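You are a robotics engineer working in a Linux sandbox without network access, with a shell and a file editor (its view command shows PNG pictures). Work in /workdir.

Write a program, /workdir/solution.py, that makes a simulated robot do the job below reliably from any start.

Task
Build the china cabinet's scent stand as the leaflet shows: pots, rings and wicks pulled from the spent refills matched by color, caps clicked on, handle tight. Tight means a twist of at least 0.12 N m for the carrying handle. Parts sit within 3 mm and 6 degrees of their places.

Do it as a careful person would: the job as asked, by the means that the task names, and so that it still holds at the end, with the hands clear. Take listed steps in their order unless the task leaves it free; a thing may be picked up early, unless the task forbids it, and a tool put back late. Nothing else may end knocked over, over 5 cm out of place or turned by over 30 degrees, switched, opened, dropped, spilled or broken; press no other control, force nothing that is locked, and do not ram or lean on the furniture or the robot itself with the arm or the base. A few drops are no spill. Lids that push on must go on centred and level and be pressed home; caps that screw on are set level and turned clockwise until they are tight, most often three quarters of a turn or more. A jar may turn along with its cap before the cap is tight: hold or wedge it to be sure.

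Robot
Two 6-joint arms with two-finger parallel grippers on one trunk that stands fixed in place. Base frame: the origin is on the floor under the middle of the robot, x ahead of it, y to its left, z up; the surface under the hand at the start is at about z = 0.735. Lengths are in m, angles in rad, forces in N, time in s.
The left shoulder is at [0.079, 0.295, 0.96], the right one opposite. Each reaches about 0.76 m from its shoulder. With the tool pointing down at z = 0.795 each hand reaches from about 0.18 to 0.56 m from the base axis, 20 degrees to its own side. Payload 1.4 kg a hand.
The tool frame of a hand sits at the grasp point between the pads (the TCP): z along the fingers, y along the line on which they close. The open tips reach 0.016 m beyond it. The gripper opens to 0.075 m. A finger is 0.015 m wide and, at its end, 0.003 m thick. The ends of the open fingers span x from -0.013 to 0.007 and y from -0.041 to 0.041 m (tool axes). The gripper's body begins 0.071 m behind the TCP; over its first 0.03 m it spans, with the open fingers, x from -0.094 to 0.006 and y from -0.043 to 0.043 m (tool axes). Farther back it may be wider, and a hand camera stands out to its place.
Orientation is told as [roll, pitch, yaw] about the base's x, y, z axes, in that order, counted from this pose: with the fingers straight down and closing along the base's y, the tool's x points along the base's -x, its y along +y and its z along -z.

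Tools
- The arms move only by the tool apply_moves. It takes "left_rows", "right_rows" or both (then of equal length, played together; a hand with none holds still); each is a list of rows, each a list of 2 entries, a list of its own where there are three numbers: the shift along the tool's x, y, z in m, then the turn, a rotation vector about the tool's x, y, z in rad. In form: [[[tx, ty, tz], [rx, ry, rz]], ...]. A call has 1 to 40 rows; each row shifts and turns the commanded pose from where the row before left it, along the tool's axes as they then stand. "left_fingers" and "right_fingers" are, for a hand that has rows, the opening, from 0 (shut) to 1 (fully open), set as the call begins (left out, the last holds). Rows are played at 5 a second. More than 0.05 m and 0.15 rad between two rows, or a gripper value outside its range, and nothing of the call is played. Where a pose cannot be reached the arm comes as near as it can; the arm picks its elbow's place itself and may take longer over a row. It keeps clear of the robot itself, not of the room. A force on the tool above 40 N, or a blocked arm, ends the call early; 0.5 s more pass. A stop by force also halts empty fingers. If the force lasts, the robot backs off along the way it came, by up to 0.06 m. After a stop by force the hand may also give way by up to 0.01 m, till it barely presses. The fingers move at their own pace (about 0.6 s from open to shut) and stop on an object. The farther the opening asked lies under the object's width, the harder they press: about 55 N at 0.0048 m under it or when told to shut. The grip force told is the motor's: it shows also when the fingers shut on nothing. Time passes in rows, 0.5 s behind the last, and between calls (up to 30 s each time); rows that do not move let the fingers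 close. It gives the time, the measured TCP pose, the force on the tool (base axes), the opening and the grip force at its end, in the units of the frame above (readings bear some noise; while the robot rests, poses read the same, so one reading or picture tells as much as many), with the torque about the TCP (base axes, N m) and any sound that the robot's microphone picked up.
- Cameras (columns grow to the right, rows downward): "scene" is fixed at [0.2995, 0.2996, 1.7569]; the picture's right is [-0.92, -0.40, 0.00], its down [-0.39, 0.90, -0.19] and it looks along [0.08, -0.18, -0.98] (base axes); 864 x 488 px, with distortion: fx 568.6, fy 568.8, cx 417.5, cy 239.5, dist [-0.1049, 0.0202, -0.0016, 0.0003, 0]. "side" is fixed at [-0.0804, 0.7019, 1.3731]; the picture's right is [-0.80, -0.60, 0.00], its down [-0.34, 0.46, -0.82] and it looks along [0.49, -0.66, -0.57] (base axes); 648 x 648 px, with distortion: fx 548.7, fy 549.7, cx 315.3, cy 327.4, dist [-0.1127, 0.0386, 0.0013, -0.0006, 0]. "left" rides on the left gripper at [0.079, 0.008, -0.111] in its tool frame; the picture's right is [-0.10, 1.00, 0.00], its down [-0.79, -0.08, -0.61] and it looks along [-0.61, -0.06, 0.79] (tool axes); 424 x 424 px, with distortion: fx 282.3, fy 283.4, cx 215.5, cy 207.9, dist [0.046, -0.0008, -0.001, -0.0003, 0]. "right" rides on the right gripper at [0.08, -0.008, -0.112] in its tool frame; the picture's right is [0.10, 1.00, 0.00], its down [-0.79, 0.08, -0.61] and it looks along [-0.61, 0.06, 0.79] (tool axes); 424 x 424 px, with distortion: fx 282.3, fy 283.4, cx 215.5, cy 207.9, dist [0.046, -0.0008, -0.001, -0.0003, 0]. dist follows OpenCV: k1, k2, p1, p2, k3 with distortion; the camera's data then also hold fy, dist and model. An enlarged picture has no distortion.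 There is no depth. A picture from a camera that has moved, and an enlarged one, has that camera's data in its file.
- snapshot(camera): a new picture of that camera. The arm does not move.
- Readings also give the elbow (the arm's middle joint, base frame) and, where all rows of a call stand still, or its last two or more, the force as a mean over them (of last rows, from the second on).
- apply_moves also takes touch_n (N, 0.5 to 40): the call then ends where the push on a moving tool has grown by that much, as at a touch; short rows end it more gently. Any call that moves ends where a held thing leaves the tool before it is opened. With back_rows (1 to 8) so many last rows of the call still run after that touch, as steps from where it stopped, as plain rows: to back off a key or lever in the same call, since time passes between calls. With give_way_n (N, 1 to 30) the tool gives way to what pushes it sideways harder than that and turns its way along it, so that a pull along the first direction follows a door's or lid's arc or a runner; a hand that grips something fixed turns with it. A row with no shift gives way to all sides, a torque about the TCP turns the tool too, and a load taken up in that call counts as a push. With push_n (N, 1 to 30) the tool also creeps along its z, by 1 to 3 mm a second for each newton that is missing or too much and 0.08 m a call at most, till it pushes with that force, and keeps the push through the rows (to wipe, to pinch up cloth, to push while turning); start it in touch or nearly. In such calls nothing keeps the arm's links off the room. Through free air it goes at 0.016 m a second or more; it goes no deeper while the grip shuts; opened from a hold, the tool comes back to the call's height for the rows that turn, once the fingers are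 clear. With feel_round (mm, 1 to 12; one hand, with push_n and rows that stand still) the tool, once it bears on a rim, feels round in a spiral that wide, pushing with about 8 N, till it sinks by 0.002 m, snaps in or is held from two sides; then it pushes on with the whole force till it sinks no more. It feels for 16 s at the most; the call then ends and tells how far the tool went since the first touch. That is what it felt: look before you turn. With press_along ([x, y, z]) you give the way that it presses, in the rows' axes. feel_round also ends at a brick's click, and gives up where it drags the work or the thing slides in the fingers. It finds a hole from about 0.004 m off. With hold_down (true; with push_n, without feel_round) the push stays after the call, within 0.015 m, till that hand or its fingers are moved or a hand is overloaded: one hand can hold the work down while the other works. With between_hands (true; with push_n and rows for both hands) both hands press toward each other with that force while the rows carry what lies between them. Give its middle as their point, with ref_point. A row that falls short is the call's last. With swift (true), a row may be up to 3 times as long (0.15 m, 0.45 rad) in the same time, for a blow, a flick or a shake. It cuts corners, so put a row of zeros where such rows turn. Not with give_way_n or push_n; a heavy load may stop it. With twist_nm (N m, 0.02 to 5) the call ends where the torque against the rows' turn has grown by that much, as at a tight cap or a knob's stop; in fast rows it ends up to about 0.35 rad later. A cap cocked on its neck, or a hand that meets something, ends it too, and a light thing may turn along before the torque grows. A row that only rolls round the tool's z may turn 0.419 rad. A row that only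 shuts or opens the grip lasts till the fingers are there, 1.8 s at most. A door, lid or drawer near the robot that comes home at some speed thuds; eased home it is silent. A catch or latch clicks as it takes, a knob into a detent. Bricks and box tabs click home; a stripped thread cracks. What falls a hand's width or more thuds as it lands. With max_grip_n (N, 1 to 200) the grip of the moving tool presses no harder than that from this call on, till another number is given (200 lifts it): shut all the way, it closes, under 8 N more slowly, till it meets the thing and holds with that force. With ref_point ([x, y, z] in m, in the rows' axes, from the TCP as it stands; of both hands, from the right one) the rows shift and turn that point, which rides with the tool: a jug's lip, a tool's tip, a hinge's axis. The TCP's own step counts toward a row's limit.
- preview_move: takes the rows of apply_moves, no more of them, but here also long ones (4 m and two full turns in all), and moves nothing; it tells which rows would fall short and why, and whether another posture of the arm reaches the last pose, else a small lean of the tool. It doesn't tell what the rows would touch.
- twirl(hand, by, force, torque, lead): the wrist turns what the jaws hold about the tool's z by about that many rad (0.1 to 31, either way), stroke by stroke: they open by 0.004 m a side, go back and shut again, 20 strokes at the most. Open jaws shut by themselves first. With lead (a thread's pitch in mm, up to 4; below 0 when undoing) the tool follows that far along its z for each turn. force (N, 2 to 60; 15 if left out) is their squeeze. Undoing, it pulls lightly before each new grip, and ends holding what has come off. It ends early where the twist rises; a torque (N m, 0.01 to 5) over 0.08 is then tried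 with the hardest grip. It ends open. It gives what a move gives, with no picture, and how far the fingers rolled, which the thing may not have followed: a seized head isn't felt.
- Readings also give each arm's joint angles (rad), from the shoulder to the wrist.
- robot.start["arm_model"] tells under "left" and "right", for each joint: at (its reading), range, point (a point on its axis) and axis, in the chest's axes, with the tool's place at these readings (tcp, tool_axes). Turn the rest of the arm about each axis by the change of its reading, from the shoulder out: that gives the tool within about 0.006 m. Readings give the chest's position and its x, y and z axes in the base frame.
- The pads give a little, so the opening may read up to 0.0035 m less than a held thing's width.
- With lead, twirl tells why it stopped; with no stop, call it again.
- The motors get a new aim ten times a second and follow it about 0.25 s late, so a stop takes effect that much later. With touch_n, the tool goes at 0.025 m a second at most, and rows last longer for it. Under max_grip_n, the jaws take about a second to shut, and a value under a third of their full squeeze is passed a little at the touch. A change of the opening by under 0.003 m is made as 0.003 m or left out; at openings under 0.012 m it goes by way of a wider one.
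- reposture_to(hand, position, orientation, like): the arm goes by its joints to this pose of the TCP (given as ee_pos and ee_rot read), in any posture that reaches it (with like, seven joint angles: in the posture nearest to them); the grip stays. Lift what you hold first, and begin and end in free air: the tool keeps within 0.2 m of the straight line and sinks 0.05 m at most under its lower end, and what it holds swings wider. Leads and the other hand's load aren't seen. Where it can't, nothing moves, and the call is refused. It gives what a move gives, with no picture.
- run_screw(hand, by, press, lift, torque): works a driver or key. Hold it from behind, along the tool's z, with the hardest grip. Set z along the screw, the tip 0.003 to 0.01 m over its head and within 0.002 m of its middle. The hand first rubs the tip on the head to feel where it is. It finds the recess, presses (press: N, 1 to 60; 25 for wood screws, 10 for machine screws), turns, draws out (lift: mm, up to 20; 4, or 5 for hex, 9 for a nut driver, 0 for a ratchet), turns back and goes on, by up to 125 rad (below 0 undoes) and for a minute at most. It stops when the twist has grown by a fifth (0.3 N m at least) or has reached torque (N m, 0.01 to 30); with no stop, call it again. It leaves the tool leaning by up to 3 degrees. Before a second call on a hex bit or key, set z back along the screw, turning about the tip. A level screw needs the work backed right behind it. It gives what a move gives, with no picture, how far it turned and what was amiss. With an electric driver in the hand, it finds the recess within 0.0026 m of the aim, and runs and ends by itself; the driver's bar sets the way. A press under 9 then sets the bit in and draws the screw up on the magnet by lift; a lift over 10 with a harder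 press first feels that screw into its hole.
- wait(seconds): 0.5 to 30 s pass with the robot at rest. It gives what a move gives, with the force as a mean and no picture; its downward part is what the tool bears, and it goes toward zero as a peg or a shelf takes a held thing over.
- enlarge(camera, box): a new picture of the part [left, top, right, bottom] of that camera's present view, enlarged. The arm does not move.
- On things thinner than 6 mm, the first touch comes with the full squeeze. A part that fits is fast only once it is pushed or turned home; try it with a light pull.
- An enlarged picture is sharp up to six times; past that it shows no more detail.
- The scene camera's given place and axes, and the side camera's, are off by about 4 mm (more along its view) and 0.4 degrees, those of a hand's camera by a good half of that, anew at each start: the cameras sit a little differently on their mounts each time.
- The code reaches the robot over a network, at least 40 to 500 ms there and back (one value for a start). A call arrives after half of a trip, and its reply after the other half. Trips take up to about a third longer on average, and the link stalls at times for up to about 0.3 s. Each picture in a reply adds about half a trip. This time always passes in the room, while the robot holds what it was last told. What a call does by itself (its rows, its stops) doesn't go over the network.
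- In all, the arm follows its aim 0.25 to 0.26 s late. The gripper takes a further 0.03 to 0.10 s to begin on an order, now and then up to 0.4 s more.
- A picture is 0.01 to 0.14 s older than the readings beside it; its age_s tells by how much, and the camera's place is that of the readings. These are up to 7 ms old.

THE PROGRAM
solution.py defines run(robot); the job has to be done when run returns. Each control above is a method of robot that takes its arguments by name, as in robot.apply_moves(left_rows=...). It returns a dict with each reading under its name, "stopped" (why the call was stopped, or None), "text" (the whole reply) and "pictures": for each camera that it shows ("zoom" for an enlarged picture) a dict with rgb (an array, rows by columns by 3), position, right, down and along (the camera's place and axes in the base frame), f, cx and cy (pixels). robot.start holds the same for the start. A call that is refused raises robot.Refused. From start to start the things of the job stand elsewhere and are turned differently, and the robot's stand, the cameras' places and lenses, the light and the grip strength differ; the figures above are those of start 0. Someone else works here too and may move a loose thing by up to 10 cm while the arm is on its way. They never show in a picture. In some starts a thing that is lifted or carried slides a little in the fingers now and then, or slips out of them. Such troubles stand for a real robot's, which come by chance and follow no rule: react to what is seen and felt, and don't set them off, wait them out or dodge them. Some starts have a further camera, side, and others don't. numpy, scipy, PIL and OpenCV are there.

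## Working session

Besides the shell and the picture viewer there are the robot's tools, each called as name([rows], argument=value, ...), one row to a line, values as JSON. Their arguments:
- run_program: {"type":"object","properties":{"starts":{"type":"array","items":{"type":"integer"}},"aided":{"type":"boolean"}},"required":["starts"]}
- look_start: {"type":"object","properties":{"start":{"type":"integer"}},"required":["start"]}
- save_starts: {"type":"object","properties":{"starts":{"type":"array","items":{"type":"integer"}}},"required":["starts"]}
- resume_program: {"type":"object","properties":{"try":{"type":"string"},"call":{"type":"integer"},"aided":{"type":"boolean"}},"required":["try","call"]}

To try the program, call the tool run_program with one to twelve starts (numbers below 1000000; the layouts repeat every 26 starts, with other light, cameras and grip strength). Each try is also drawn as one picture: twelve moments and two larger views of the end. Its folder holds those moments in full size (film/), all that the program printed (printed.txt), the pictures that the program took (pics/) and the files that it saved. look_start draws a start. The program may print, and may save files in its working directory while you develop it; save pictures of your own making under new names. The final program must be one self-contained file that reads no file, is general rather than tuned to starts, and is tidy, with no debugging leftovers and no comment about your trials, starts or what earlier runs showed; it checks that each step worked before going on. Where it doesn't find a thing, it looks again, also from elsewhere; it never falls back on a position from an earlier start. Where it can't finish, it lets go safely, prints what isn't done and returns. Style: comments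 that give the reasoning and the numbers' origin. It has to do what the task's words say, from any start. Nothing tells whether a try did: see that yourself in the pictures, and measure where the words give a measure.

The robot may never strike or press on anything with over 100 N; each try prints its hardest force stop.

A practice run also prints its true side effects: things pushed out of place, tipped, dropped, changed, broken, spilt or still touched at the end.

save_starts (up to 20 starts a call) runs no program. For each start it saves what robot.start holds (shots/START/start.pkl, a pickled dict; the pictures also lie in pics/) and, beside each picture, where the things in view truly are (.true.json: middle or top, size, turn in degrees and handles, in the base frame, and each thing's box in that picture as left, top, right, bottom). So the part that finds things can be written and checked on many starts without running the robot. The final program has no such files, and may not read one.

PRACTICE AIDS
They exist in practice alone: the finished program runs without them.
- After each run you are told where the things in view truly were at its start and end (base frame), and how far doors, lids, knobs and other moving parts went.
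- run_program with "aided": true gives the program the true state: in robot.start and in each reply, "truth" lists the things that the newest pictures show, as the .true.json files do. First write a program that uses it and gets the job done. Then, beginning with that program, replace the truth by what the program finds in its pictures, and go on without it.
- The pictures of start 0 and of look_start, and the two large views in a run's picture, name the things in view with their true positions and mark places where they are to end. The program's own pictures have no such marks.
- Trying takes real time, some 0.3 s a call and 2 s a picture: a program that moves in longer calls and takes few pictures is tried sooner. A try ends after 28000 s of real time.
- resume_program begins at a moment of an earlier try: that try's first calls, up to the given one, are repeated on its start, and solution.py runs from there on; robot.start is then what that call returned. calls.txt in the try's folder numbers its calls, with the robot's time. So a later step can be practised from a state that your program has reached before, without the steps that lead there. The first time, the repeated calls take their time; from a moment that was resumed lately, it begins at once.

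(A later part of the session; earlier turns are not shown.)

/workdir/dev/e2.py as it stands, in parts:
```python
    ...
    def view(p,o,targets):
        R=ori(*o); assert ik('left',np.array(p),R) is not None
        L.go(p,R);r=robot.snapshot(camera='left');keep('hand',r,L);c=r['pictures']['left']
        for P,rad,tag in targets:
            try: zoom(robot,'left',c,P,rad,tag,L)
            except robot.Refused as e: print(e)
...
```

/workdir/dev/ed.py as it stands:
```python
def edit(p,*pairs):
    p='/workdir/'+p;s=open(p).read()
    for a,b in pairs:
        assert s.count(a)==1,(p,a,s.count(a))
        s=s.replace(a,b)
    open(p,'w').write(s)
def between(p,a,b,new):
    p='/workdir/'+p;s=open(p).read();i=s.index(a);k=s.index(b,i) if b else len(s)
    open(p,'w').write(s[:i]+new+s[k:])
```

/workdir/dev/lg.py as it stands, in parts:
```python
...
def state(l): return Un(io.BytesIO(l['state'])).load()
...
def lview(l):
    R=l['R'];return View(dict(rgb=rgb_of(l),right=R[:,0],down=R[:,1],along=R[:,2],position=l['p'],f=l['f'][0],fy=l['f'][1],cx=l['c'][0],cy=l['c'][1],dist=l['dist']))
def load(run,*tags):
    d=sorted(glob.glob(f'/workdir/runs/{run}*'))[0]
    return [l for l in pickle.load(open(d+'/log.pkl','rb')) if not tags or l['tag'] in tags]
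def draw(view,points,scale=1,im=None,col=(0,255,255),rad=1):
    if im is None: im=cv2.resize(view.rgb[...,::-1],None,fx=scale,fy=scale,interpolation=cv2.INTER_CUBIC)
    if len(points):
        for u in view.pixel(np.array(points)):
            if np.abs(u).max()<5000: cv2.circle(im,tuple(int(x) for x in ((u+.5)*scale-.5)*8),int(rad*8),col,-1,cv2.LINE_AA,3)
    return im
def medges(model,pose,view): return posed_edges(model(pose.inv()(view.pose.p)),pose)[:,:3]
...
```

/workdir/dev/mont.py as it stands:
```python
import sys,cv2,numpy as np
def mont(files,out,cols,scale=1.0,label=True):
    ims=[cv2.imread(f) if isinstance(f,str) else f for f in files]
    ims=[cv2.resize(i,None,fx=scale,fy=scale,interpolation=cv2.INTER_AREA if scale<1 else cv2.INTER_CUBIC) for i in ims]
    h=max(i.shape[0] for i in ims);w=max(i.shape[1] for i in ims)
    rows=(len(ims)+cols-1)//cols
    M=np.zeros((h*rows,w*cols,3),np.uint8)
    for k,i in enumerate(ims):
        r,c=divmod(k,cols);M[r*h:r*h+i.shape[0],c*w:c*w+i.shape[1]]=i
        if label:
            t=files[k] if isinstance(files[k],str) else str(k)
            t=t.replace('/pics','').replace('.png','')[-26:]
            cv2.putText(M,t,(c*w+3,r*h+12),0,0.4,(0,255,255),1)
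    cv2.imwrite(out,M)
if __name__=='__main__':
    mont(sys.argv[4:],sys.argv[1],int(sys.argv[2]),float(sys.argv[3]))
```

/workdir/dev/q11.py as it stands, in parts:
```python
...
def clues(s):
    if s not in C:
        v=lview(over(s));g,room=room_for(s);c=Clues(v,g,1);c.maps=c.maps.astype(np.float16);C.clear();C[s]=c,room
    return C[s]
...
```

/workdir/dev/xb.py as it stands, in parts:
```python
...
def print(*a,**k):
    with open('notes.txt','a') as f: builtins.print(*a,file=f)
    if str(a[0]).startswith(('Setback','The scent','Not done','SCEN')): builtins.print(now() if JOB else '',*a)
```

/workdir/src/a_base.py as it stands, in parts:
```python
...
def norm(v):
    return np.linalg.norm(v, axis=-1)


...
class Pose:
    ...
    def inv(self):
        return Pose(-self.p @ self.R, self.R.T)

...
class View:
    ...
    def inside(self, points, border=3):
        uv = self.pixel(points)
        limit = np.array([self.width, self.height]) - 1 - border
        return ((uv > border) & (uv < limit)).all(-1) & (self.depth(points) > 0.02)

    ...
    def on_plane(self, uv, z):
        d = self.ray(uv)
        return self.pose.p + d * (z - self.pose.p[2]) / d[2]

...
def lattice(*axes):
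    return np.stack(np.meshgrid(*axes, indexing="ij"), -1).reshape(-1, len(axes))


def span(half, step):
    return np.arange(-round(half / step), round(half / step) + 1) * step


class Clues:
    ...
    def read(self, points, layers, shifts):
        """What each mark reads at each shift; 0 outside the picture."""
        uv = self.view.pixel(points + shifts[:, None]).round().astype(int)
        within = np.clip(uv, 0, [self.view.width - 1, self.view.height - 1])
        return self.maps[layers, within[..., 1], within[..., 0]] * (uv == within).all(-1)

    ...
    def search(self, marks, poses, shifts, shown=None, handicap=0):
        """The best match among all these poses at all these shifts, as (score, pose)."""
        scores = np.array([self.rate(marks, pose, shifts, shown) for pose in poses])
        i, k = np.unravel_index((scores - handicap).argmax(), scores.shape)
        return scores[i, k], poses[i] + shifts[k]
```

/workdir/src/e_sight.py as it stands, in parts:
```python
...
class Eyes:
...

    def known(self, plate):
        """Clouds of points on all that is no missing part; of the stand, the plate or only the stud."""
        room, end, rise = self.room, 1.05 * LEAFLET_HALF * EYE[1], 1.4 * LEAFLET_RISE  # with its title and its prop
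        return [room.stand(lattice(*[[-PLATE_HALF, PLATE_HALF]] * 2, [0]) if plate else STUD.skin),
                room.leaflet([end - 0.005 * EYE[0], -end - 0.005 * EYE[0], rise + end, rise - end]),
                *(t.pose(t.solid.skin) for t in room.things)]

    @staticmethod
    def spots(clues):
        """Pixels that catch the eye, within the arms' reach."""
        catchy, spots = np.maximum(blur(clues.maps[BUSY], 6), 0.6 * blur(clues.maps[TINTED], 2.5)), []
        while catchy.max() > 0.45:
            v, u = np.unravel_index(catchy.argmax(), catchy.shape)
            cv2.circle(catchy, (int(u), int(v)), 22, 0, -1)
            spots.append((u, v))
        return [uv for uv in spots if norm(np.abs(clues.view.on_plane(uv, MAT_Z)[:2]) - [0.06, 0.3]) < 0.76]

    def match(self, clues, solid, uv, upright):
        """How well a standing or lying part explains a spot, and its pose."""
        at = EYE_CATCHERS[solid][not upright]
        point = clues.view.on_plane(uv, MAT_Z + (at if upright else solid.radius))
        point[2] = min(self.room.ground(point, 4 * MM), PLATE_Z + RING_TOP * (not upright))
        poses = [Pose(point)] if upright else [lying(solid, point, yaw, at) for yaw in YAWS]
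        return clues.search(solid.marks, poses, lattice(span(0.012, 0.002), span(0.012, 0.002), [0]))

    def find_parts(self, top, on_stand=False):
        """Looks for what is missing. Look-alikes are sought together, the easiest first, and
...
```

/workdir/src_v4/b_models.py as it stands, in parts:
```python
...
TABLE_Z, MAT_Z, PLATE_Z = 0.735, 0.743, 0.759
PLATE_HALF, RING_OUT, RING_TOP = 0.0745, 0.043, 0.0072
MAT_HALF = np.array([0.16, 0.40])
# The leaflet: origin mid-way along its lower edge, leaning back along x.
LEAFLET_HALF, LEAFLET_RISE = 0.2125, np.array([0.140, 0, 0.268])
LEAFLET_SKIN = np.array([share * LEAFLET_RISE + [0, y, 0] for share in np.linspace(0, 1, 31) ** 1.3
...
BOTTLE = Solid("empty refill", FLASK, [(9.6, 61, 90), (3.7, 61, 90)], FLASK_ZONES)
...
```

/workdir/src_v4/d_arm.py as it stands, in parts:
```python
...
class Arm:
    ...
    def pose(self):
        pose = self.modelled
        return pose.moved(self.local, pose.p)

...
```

View /workdir/pics/m1.png

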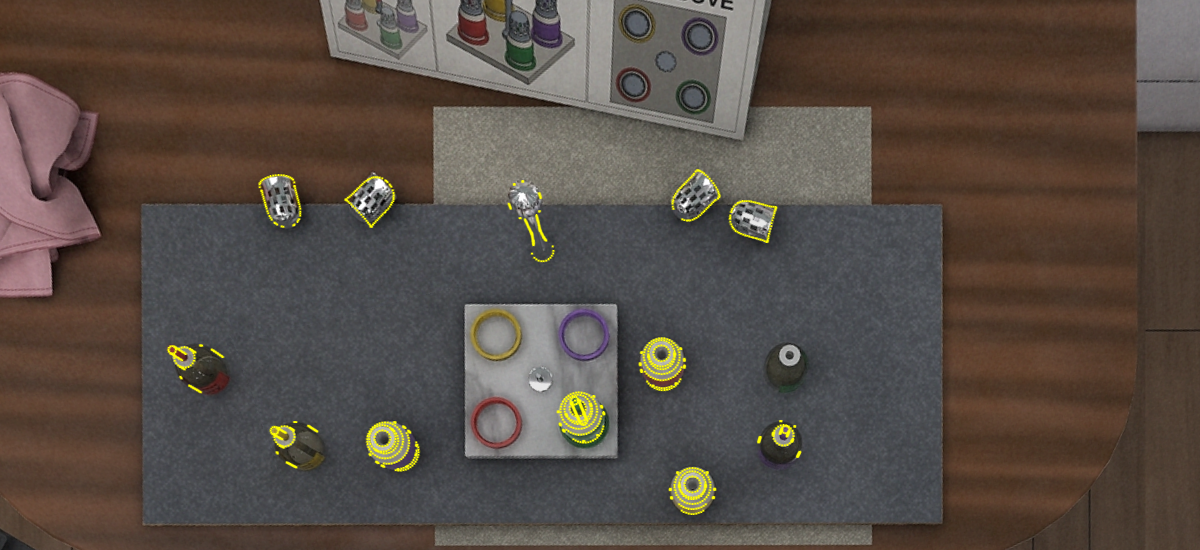

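```bash
cd /workdir; cat > dev/q32.py <<'E'
exec(open('/workdir/dev/lg.py').read())
run,n=sys.argv[1],int(sys.argv[2])
ls=load(run,'top')
l=[l for l in ls if l['n']>=n][0]
eyes,=state(l);top=lview(l)
m=Eyes.match
def match(s,clues,solid,uv,up):
    r=m(s,clues,solid,uv,up)
    if solid is BOTTLE: print(solid.name,uv,up,round(r[0],2),r[1].p)
    return r
Eyes.match=match
def note(*a):
    if a[0]=='found': print('found',a[1].name,a[2],a[3].p)
print([(str(t),t.away) for t in eyes.room.missing])
eyes.find_parts(top)
room=eyes.room
im=None
for t in room.things:
    im=draw(top,medges(t.solid.edges,t.pose,top),1,im,rad=.6)
cv2.imwrite('pics/m1.png',im[250:])
E
python3 dev/q32.py 034_start63 120
```

```text
[('green empty refill', True), ('purple pot', False), ('yellow pot', False), ('red pot', False), ('purple refill', False), ('yellow refill', False), ('red refill', False), ('handle', False), ('cap', False), ('cap', False), ('cap', False), ('cap', False)]
found pot 0.8852013846660318 [0.3689 0.2508 0.743 ]
found pot 0.8599400339252921 [ 0.4503 -0.0128  0.743 ]
found pot 0.838043406358802 [ 0.3254 -0.042   0.743 ]
empty refill (np.int64(286), np.int64(588)) True 0.79 [0.3707 0.3432 0.743 ]
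empty refill (np.int64(286), np.int64(588)) False 0.67 [0.358  0.3206 0.7637]
empty refill (np.int64(185), np.int64(508)) True 0.8 [0.4462 0.4385 0.743 ]
empty refill (np.int64(185), np.int64(508)) False 0.73 [0.4291 0.4244 0.7637]
empty refill (np.int64(790), np.int64(505)) True 0.85 [ 0.449  -0.1345  0.743 ]
empty refill (np.int64(790), np.int64(505)) False 0.6 [ 0.4233 -0.1186  0.7637]
empty refill (np.int64(72), np.int64(324)) True 0.42 [0.6179 0.5411 0.735 ]
empty refill (np.int64(72), np.int64(324)) False 0.61 [0.5793 0.5639 0.7557]
empty refill (np.int64(783), np.int64(586)) True 0.83 [ 0.3726 -0.1279  0.743 ]
empty refill (np.int64(783), np.int64(586)) False 0.54 [ 0.3438 -0.1138  0.7637]
empty refill (np.int64(596), np.int64(799)) True 0.53 [0.1795 0.0486 0.735 ]
empty refill (np.int64(596), np.int64(799)) False 0.94 [0.1189 0.0677 0.7557]
empty refill (np.int64(17), np.int64(799)) True 0.41 [0.1735 0.6071 0.735 ]
empty refill (np.int64(17), np.int64(799)) False 0.95 [0.1134 0.6119 0.7557]
empty refill (np.int64(727), np.int64(799)) True 0.54 [ 0.1695 -0.0871  0.735 ]
empty refill (np.int64(727), np.int64(799)) False 0.95 [ 0.1436 -0.1072  0.7557]
empty refill (np.int64(199), np.int64(525)) True 0.57 [0.4402 0.4333 0.743 ]
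empty refill (np.int64(199), np.int64(525)) False 0.55 [0.4373 0.3986 0.7637]
empty refill (np.int64(56), np.int64(405)) True 0.28 [0.5494 0.5662 0.735 ]
empty refill (np.int64(56), np.int64(405)) False 0.6 [0.5315 0.6335 0.7557]
empty refill (np.int64(0), np.int64(777)) True 0.37 [0.1943 0.6091 0.735 ]
empty refill (np.int64(0), np.int64(777)) False 0.66 [0.135  0.643  0.7557]
empty refill (np.int64(43), np.int64(344)) True 0.42 [0.611  0.5745 0.735 ]
empty refill (np.int64(43), np.int64(344)) False 0.58 [0.676  0.5844 0.7557]
empty refill (np.int64(19), np.int64(758)) True 0.36 [0.2142 0.5932 0.735 ]
empty refill (np.int64(19), np.int64(758)) False 0.55 [0.1731 0.6437 0.7557]
empty refill (np.int64(0), np.int64(705)) True 0.35 [0.2703 0.6111 0.735 ]
empty refill (np.int64(0), np.int64(705)) False 0.57 [0.2338 0.5959 0.7557]
empty refill (np.int64(314), np.int64(604)) True 0.36 [0.3656 0.3267 0.743 ]
empty refill (np.int64(314), np.int64(604)) False 0.49 [0.4029 0.353  0.7637]
empty refill (np.int64(260), np.int64(354)) True 0.45 [0.6015 0.3537 0.743 ]
empty refill (np.int64(260), np.int64(354)) False 0.58 [0.6425 0.4194 0.7637]
empty refill (np.int64(86), np.int64(264)) True 0.33 [0.6705 0.5339 0.735 ]
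empty refill (np.int64(86), np.int64(264)) False 0.54 [0.6477 0.5879 0.7557]
empty refill (np.int64(96), np.int64(383)) True 0.32 [0.5682 0.5305 0.735 ]
empty refill (np.int64(96), np.int64(383)) False 0.5 [0.5631 0.6003 0.7557]
empty refill (np.int64(749), np.int64(798)) True 0.49 [ 0.1685 -0.0878  0.735 ]
empty refill (np.int64(749), np.int64(798)) False 0.91 [ 0.1145 -0.0919  0.7557]
empty refill (np.int64(86), np.int64(341)) True 0.4 [0.6138 0.5339 0.735 ]
empty refill (np.int64(86), np.int64(341)) False 0.56 [0.5803 0.6081 0.7557]
empty refill (np.int64(89), np.int64(310)) True 0.41 [0.6191 0.5391 0.735 ]
empty refill (np.int64(89), np.int64(310)) False 0.6 [0.5926 0.522  0.7557]
empty refill (np.int64(51), np.int64(441)) True 0.28 [0.5114 0.571  0.735 ]
empty refill (np.int64(51), np.int64(441)) False 0.51 [0.5506 0.5459 0.7557]
empty refill (np.int64(292), np.int64(610)) True 0.45 [0.3599 0.3335 0.743 ]
empty refill (np.int64(292), np.int64(610)) False 0.54 [0.3639 0.3034 0.7637]
empty refill (np.int64(220), np.int64(532)) True 0.28 [0.4315 0.4155 0.743 ]
empty refill (np.int64(220), np.int64(532)) False 0.47 [0.4815 0.4188 0.7637]
empty refill (np.int64(1089), np.int64(799)) True 0.4 [ 0.1615 -0.4187  0.735 ]
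empty refill (np.int64(1089), np.int64(799)) False 0.78 [ 0.1155 -0.4234  0.7557]
empty refill (np.int64(1033), np.int64(799)) True 0.41 [ 0.1615 -0.3639  0.735 ]
empty refill (np.int64(1033), np.int64(799)) False 0.81 [ 0.1214 -0.3847  0.7557]
empty refill (np.int64(872), np.int64(677)) True 0.45 [ 0.2747 -0.2039  0.735 ]
empty refill (np.int64(872), np.int64(677)) False 0.56 [ 0.2699 -0.1575  0.7557]
empty refill (np.int64(433), np.int64(351)) True 0.36 [0.6044 0.1944 0.743 ]
empty refill (np.int64(433), np.int64(351)) False 0.52 [0.6455 0.2497 0.7637]
empty refill (np.int64(870), np.int64(351)) True 0.39 [ 0.5984 -0.202   0.743 ]
empty refill (np.int64(870), np.int64(351)) False 0.51 [ 0.6455 -0.2643  0.7637]
empty refill (np.int64(976), np.int64(799)) True 0.38 [ 0.1615 -0.3061  0.735 ]
empty refill (np.int64(976), np.int64(799)) False 0.76 [ 0.1174 -0.3268  0.7557]
empty refill (np.int64(207), np.int64(504)) True 0.47 [0.44   0.4277 0.743 ]
empty refill (np.int64(207), np.int64(504)) False 0.53 [0.4188 0.4295 0.7637]
empty refill (np.int64(694), np.int64(767)) True 0.33 [ 0.2097 -0.0359  0.735 ]
empty refill (np.int64(694), np.int64(767)) False 0.56 [ 0.2354 -0.0003  0.7557]
empty refill (np.int64(65), np.int64(303)) True 0.4 [0.6297 0.5457 0.735 ]
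empty refill (np.int64(65), np.int64(303)) False 0.63 [0.6081 0.569  0.7557]
empty refill (np.int64(70), np.int64(749)) True 0.32 [0.2247 0.541  0.735 ]
empty refill (np.int64(70), np.int64(749)) False 0.6 [0.1819 0.5346 0.7557]
empty refill (np.int64(72), np.int64(720)) True 0.38 [0.2381 0.5411 0.735 ]
empty refill (np.int64(72), np.int64(720)) False 0.61 [0.2285 0.5085 0.7557]
empty refill (np.int64(50), np.int64(323)) True 0.41 [0.6108 0.5759 0.735 ]
empty refill (np.int64(50), np.int64(323)) False 0.62 [0.5918 0.5703 0.7557]
empty refill (np.int64(75), np.int64(392)) True 0.31 [0.5657 0.5303 0.735 ]
empty refill (np.int64(75), np.int64(392)) False 0.55 [0.5269 0.6121 0.7557]
empty refill (np.int64(434), np.int64(258)) True 0.34 [0.6762 0.1955 0.735 ]
empty refill (np.int64(434), np.int64(258)) False 0.5 [0.7267 0.2467 0.7557]
empty refill (np.int64(39), np.int64(748)) True 0.3 [0.2157 0.5863 0.735 ]
empty refill (np.int64(39), np.int64(748)) False 0.58 [0.1655 0.5925 0.7557]
empty refill (np.int64(680), np.int64(330)) True 0.44 [ 0.6022 -0.0407  0.743 ]
empty refill (np.int64(680), np.int64(330)) False 0.45 [ 0.6756 -0.0302  0.7557]
empty refill (np.int64(738), np.int64(345)) True 0.43 [ 0.588  -0.0915  0.743 ]
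empty refill (np.int64(738), np.int64(345)) False 0.44 [ 0.5824 -0.0455  0.7637]
empty refill (np.int64(9), np.int64(406)) True 0.31 [0.5425 0.6066 0.735 ]
empty refill (np.int64(9), np.int64(406)) False 0.61 [0.544  0.583  0.7557]
empty refill (np.int64(807), np.int64(799)) True 0.38 [ 0.1615 -0.1626  0.735 ]
empty refill (np.int64(807), np.int64(799)) False 0.82 [ 0.1229 -0.1763  0.7557]
empty refill (np.int64(808), np.int64(719)) True 0.3 [ 0.237  -0.1415  0.735 ]
empty refill (np.int64(808), np.int64(719)) False 0.58 [ 0.2287 -0.2029  0.7557]
empty refill (np.int64(73), np.int64(282)) True 0.34 [0.6455 0.5502 0.735 ]
empty refill (np.int64(73), np.int64(282)) False 0.63 [0.6127 0.5672 0.7557]
empty refill (np.int64(751), np.int64(718)) True 0.36 [ 0.242  -0.0917  0.735 ]
empty refill (np.int64(751), np.int64(718)) False 0.57 [ 0.2297 -0.147   0.7557]
found empty refill 0.9497217624163525 [0.1134 0.6119 0.7557]
found empty refill 0.9490549370329311 [ 0.1436 -0.1072  0.7557]
found empty refill 0.9436560207642675 [0.1189 0.0677 0.7557]
found refill 0.904558800290653 [ 0.3706 -0.1279  0.743 ]
found refill 0.9032909316246625 [0.3707 0.3432 0.743 ]
found refill 0.892554305993537 [0.4462 0.4385 0.743 ]
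found empty refill 0.8540530862846181 [ 0.449  -0.1345  0.743 ]
found empty refill 0.8200561156332302 [ 0.1229 -0.1763  0.7557]
found empty refill 0.8073497226559159 [ 0.1214 -0.3847  0.7557]
found empty refill 0.778510826604456 [ 0.1155 -0.4234  0.7557]
found empty refill 0.7615983093424774 [ 0.1174 -0.3268  0.7557]
found empty refill 0.6557100321207128 [0.135  0.643  0.7557]
found empty refill 0.630544683372174 [0.6127 0.5672 0.7557]
found empty refill 0.6090235801298001 [0.2285 0.5085 0.7557]
found empty refill 0.6057284909550493 [0.544  0.583  0.7557]
found empty refill 0.5987433330618368 [0.1819 0.5346 0.7557]
found empty refill 0.5844800163222372 [ 0.2287 -0.2029  0.7557]
found empty refill 0.5824009918805735 [0.1655 0.5925 0.7557]
found handle 0.7959096345723975 [0.5702 0.108  0.743 ]
found cap 0.7760313726941224 [ 0.5896 -0.1195  0.7594]
found cap 0.7316756419990642 [0.6291 0.3672 0.7594]
found cap 0.7297480730941934 [0.6276 0.2603 0.7594]
found cap 0.7247663675796545 [ 0.6286 -0.0568  0.7594]
found cap 0.5915483966131914 [ 0.4507 -0.1349  0.743 ]
```

View /workdir/pics/m1.png

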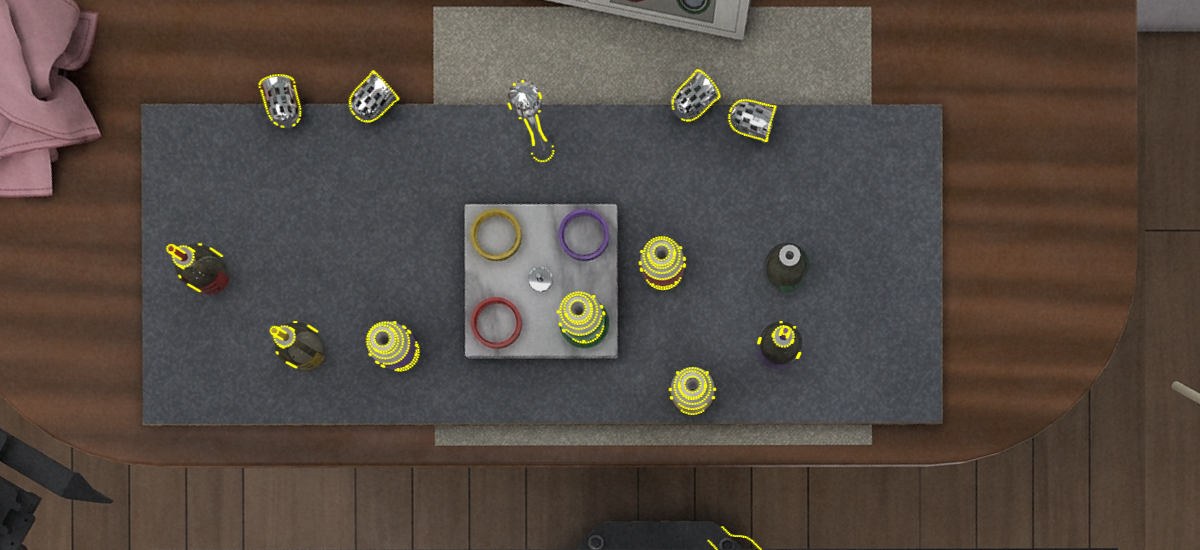

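```bash
cd /workdir; python3 - <<'E'
exec(open('dev/ed.py').read())
edit('src/e_sight.py',
('''    @staticmethod
    def spots(clues):
        """Pixels that catch the eye, within the arms' reach."""''','''    def spots(self, clues):
        """Pixels that catch the eye, on the table and within the arms' reach."""'''),
('''        return [uv for uv in spots if norm(np.abs(clues.view.on_plane(uv, MAT_Z)[:2]) - [0.06, 0.3]) < 0.76]
''','''        points = [clues.view.on_plane(uv, MAT_Z) for uv in spots]
        return [uv for uv, p in zip(spots, points) if self.room.mat.inv()(p)[0] > TABLE_EDGE and norm(np.abs(p[:2]) - [0.06, 0.3]) < 0.76]
'''),
('''        return clues.search(solid.marks, poses, lattice(span(0.012, 0.002), span(0.012, 0.002), [0]))
''','''        score, pose = clues.search(solid.marks, poses, lattice(span(0.012, 0.002), span(0.012, 0.002), [0]))
        return score * clues.view.inside(pose(solid.skin)).mean(), pose
'''))
edit('src/b_models.py',('MAT_HALF = np.array([0.16, 0.40])\n','MAT_HALF = np.array([0.16, 0.40])\nTABLE_EDGE = -0.20  # the near one, from the middle of the mat\n'))
E
for s in 69 57; do echo == $s; grep -E "plan|Setback|FAULT|clasp|down|replan|close .*refill" runs/034_start$s/notes.txt | cut -c8-210 | sed -n '1,44p'; done
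```

```text
== 69
   68 r  114 c  17] plan purple pot left cost 0.0 at [0.3222 0.2326 0.7732] rest None
   81 r  131 c  18] clasp left purple pot lean 20 w 0.0411
  104 r  198 c  27] plan purple refill left cost 0.0 at [ 0.3655 -0.1383  0.7855] rest None
  120 r  212 c  27]   close left purple refill  score 0.85 share 0.64/145 moved [ 4.  -1.2  2.5] [-1.6 -0.6 -0. ] est-true [ 4.5 -1.4  2.5] tilt 1.8/0 yaw 111/-93.0
  124 r  217 c  27] clasp left purple refill lean 20 w 0.0054
  126 r  223 c  28]   close left purple refill held score 0.89 share 0.70/114 moved [-1.4  2.7  1.2] [-0.9 -0.8 -0. ] est-true [4.7 0.6 4.1] tilt 2.4/1 yaw 127/-88.0
  126 r  223 c  28] FAULT: dropping purple refill
: the purple refill has slipped from the left hand.
  141 r  266 c  41] plan purple refill right cost 0.6 at [ 0.3569 -0.2052  0.7637] rest None
  160 r  281 c  41]   close right purple refill  score 0.79 share 0.56/141 moved [ 2.9  0.8 -4.4] [ 0.6 -0.2  6.6] est-true [ 2.8 -0.7  1.3] tilt 90.6/107 yaw -113/19.0
  160 r  284 c  42]   close right purple refill  score 0.74 share 0.47/117 moved [1.  1.  1.6] [ 18.  -10.3  10.7] est-true [ 1.1 -0.3  6.5] tilt 110.7/107 yaw -109/19.0
  167 r  291 c  42] clasp right purple refill lean 46 w 0.0
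: the fingers shut to 0.0 mm on the purple refill.
  175 r  322 c  55] plan purple refill right cost 1.0 at [ 0.3544 -0.2014  0.7637] rest None
  194 r  337 c  56]   close right purple refill  score 0.77 share 0.52/137 moved [ 5.7 -1.3 -4.3] [ 0.3 -0.1 -0.9] est-true [ 2.4 -0.2  1.4] tilt 90.3/107 yaw -106/22.0
  194 r  338 c  57]   close right purple refill  score 0.78 share 0.57/132 moved [ 6.5  4.1 -9. ] [ 6.7 -1.8 -1.7] est-true [ 3.1  5.3 -3.6] tilt 97.0/107 yaw -107/22.0
  199 r  345 c  57] clasp right purple refill lean 40 w 0.0
: the fingers shut to 0.0 mm on the purple refill.
  207 r  376 c  70] plan purple refill right cost 1.9 at [ 0.3551 -0.2028  0.7637] rest [ 0.4208 -0.1383  0.8278]
  229 r  393 c  70]   close right purple refill  score 0.56 share 0.37/132 moved [ -4.2 -14.1  -1.3] [ 1.4 -0.8  0.6] est-true [ -5.2 -15.1   4.3] tilt 91.7/107 yaw -119/16.0
  229 r  395 c  71]   close right purple refill  score 0.67 share 0.47/129 moved [ 1.4 -3.3 -7. ] [ 9.7 -5.6  1.5] est-true [ 0.4 -4.2 -1.8] tilt 101.2/107 yaw -118/16.0
  235 r  402 c  71] clasp right purple refill lean 50 w 0.0
: the fingers shut to 0.0 mm on the purple refill.
  244 r  443 c  84] plan purple refill right cost 1.0 at [ 0.3426 -0.1926  0.7637] rest None
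  263 r  459 c  85]   close right purple refill  score 0.77 share 0.51/126 moved [-0.9  2.8 -0.3] [ 4.1 -0.5  7.1] est-true [1.3 0.7 5.3] tilt 94.1/107 yaw -98/-7.0
  263 r  461 c  86]   close right purple refill  score 0.79 share 0.60/135 moved [ 3.9  6.3 -7. ] [-2.   0.6  1.2] est-true [ 5.9  4.2 -1.2] tilt 87.9/107 yaw -104/-7.0
  270 r  466 c  86] clasp right purple refill lean 38 w 0.0
: the fingers shut to 0.0 mm on the purple refill.
  277 r  496 c  99] plan purple refill right cost 1.0 at [ 0.3425 -0.1901  0.7637] rest None
  296 r  513 c  99]   close right purple refill  score 0.85 share 0.65/130 moved [ 1.1 -0.5 -2. ] [ 7.1 -0.9  7.6] est-true [ 3.2 -1.1  3.4] tilt 97.2/107 yaw -97/-8.0
  296 r  516 c 100]   close right purple refill  score 0.80 share 0.72/137 moved [ 0.6  2.5 -8.4] [-0.2  0.   8.8] est-true [ 2.8  2.  -2.7] tilt 89.8/107 yaw -96/-8.0
  304 r  522 c 100] clasp right purple refill lean 40 w 0.0
: the fingers shut to 0.0 mm on the purple refill.
  311 r  550 c 113] plan purple refill right cost 1.0 at [ 0.3397 -0.1907  0.7637] rest None
  330 r  566 c 114]   close right purple refill  score 0.84 share 0.57/127 moved [ 1.2  0.5 -1.6] [ 5.5 -1.4  0.6] est-true [ 2.3 -1.5  3.9] tilt 95.7/107 yaw -104/-12.0
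  330 r  569 c 115]   close right purple refill  score 0.86 share 0.73/94 moved [ 2.5  1.3 -5. ] [14.4 -3.9  2.8] est-true [ 3.6 -0.8  0.1] tilt 105.0/107 yaw -102/-12.0
  336 r  574 c 115] clasp right purple refill lean 40 w 0.0
: the fingers shut to 0.0 mm on the purple refill.
  344 r  599 c 128] plan purple refill right cost 2.0 at [ 0.3396 -0.1887  0.7637] rest [ 0.4208 -0.1383  0.8278]
  364 r  613 c 128]   close right purple refill  score 0.57 share 0.38/132 moved [ 3.5  2.4 -3.9] [ 0.7 -0.2  0.6] est-true [3.5 2.3 1.7] tilt 90.7/107 yaw -104/-11.0
  364 r  615 c 129]   close right purple refill  score 0.72 share 0.49/122 moved [ 3.9  7.3 -6.5] [18.1 -4.8  0.9] est-true [ 3.9  7.3 -1.6] tilt 108.7/107 yaw -104/-11.0
: the right arm stopped: stopped in row 1 (right hand): the force on the tool passed its limit at 40 N (the readings are from after the stop); the commanded pose is now the measured one.
  382 r  657 c 144] plan purple refill right cost 1.9 at [ 0.3356 -0.1822  0.7637] rest [ 0.4208 -0.1383  0.8278]
  404 r  674 c 145]   close right purple refill  score 0.62 share 0.34/136 moved [-0.3 -1.8  2.5] [ 1.1 -0.5 -9. ] est-true [-1.7 -1.3  8.1] tilt 91.2/107 yaw -114/-16.0
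== 57
   72 r  115 c  17] plan yellow pot left cost 0.0 at [ 0.3707 -0.1191  0.7732] rest None
   89 r  138 c  17] clasp left yellow pot lean 20 w 0.0421
  113 r  193 c  24] plan yellow refill left cost 0.0 at [0.3689 0.2815 0.7855] rest None
  124 r  203 c  24]   close left yellow refill  score 0.88 share 0.76/144 moved [-2.   0.8  0.6] [ 0.1 -1.7 -0. ] est-true [1.8 0.3 0.6] tilt 1.7/0 yaw -176/-99.0
  128 r  208 c  24] clasp left yellow refill lean 20 w 0.0054
  130 r  213 c  25]   close left yellow refill held score 0.90 share 0.67/107 moved [-0.6  0.   2.9] [ 0.2 -1.8  0. ] est-true [2.1 1.3 1.4] tilt 2.3/1 yaw -172/-99.0
  136 r  225 c  26]   close left yellow refill held score 0.94 share 0.64/108 moved [0.3 0.4 0.1] [ 0.6  0.6 -0.3] est-true [4.7 2.  1.1] tilt 29.2/26 yaw 89/171.0
  143 r  237 c  26]   close right yellow refill  score 0.85 share 0.72/89 moved [-4.2 -0.2 -0.5] [ 1.4 -0.8  0.5] est-true [0.5 1.7 0.6] tilt 27.8/26 yaw 91/171.0
  148 r  245 c  26] clasp right yellow refill lean 61 w 0.0397
  152 r  253 c  26] FAULT: bottle off in secret
: fake.
  171 r  305 c  33]   close left yellow refill held score 0.39 share 0.20/114 moved [-0.2 -0.1 -0.3] [1.2 3.3 0.2] est-true [ 0.9  0.5 -4.1] tilt 24.5/27 yaw 170/-113.0
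: the yellow empty refill has fallen off its wick.
  236 r  422 c  54]   close right yellow empty refill  score 0.68 share 0.46/35 moved [ 3.7 13.4  5. ] [ 0.1  2.4 -2.6] est-true [ 10.5   9.3 -13.3] tilt 92.4/83 yaw -3/-93.0
  236 r  425 c  54]   close right yellow empty refill  score 0.70 share 0.49/41 moved [ 1.8  6.3 11.7] [ 0.1 16.5 -0.5] est-true [ 8.7  2.2 -6.6] tilt 106.5/83 yaw -0/-93.0
  271 r  486 c  65]   close right yellow empty refill  score 0.73 share 0.67/64 moved [ 0.5  4.4 -0.2] [ -0.2   0.4 -10.2] est-true [3.6 2.5 0.5] tilt 90.5/91 yaw 20/-74.0
  271 r  488 c  66]   close right yellow empty refill  score 0.80 share 0.71/68 moved [ 0.2  4.5 -0.8] [-7.6 13.2 -0.4] est-true [ 3.2  2.5 -0.1] tilt 105.3/91 yaw 30/-74.0
  286 r  537 c  76] plan yellow empty refill right cost 0.8 at [ 0.3923 -0.0847  0.7637] rest [ 0.4237 -0.1032  0.7645]
  303 r  548 c  77]   close right yellow empty refill  score 0.70 share 0.58/78 moved [ 1.2  3.  -4.6] [ 0.  -0.2 -6.1] est-true [ 4.5  0.3 -2.9] tilt 89.8/109 yaw 9/-119.0
  303 r  550 c  77]   close right yellow empty refill  score 0.76 share 0.65/78 moved [ 1.6  4.2 -8.3] [-6.2 23.2  1.6] est-true [ 4.9  1.5 -6.6] tilt 114.0/109 yaw 17/-119.0
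  309 r  554 c  77] clasp right yellow empty refill lean 10 w 0.0
: the fingers shut to 0.0 mm on the yellow empty refill.
  337 r  591 c  88]   close left yellow empty refill  score 0.75 share 0.68/79 moved [ 0.3 -4.8  0.7] [  1.4  -0.1 -18.3] est-true [ 4.3 -5.   2.4] tilt 91.4/109 yaw -93/24.0
  351 r  626 c  99] plan yellow empty refill left cost 1.6 at [ 0.3704 -0.1037  0.7637] rest [ 0.3339 -0.0728  0.7644]
  370 r  641 c  99]   close left yellow empty refill  score 0.71 share 0.57/72 moved [  1.6 -11.5  -3. ] [ 0.  -0.  -4.8] est-true [  4.1 -11.3  -1.3] tilt 90.0/109 yaw -80/33.0
  370 r  643 c 100]   close left yellow empty refill  score 0.81 share 0.71/82 moved [  0.6 -10.3  -5. ] [15.2  4.1 -7.6] est-true [  3.  -10.   -3.3] tilt 105.7/109 yaw -83/33.0
  376 r  648 c 100] clasp left yellow empty refill lean 32 w 0.0
: the fingers shut to 0.0 mm on the yellow empty refill.
  387 r  690 c 111] plan yellow empty refill right cost 0.5 at [ 0.3694 -0.0977  0.7637] rest [ 0.4236 -0.1032  0.7645]
  406 r  704 c 112]   close right yellow empty refill  score 0.67 share 0.66/126 moved [-3.   1.5 -2.5] [-1.9 -0.7  5.2] est-true [ 1.4  0.8 -1.8] tilt 87.9/90 yaw -70/20.0
  406 r  706 c 112]   close right yellow empty refill  score 0.67 share 0.56/124 moved [-6.8 11.8 -7.5] [-9.7 -2.6 -0.5] est-true [-2.3 11.1 -6.8] tilt 80.0/90 yaw -76/20.0
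  412 r  712 c 112] clasp right yellow empty refill lean 8 w 0.0257
: the fingers shut to 25.7 mm on the yellow empty refill.
  422 r  752 c 123] plan yellow empty refill right cost 0.5 at [ 0.3655 -0.0948  0.7637] rest [ 0.4234 -0.1031  0.7644]
  441 r  767 c 123]   close right yellow empty refill  score 0.65 share 0.54/103 moved [ 2.5 -2.3  1.2] [ 0.5  0.1 -0. ] est-true [ 5.  -3.1  1.9] tilt 90.5/90 yaw -75/20.0
  441 r  769 c 124]   close right yellow empty refill  score 0.73 share 0.49/124 moved [-1.4  5.3 -2.4] [-7.9 -2.1  1. ] est-true [ 1.1  4.5 -1.7] tilt 81.8/90 yaw -74/20.0
  448 r  775 c 124] clasp right yellow empty refill lean 33 w 0.0192
  461 r  799 c 124] down right yellow empty refill [ 0.4819 -0.133   0.7637]
  466 r  825 c 134] plan yellow empty refill right cost 1.7 at [ 0.4616 -0.1189  0.7637] rest [ 0.4228 -0.1022  0.8088]
  482 r  838 c 134]   close right yellow empty refill  score 0.73 share 0.69/129 moved [-3.8  1.4  2.3] [0.2 0.4 4.9] est-true [-0.2  1.6  3. ] tilt 89.6/90 yaw 155/-115.0
  488 r  843 c 134] clasp right yellow empty refill lean 49 w 0.0194
  496 r  860 c 135]   close right yellow empty refill held score 0.79 share 0.72/65 moved [-0.5 -0.4 -0.8] [ 2.2 -2.3 -0.2] est-true [ 1.2 -0.3  4.9] tilt 3.3/4 yaw -130/6.0
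  502 r  870 c 135] down right yellow empty refill [ 0.424  -0.1025  0.743 ]
  509 r  903 c 144] plan yellow empty refill left cost 0.0 at [ 0.4252 -0.1018  0.7735] rest None
```

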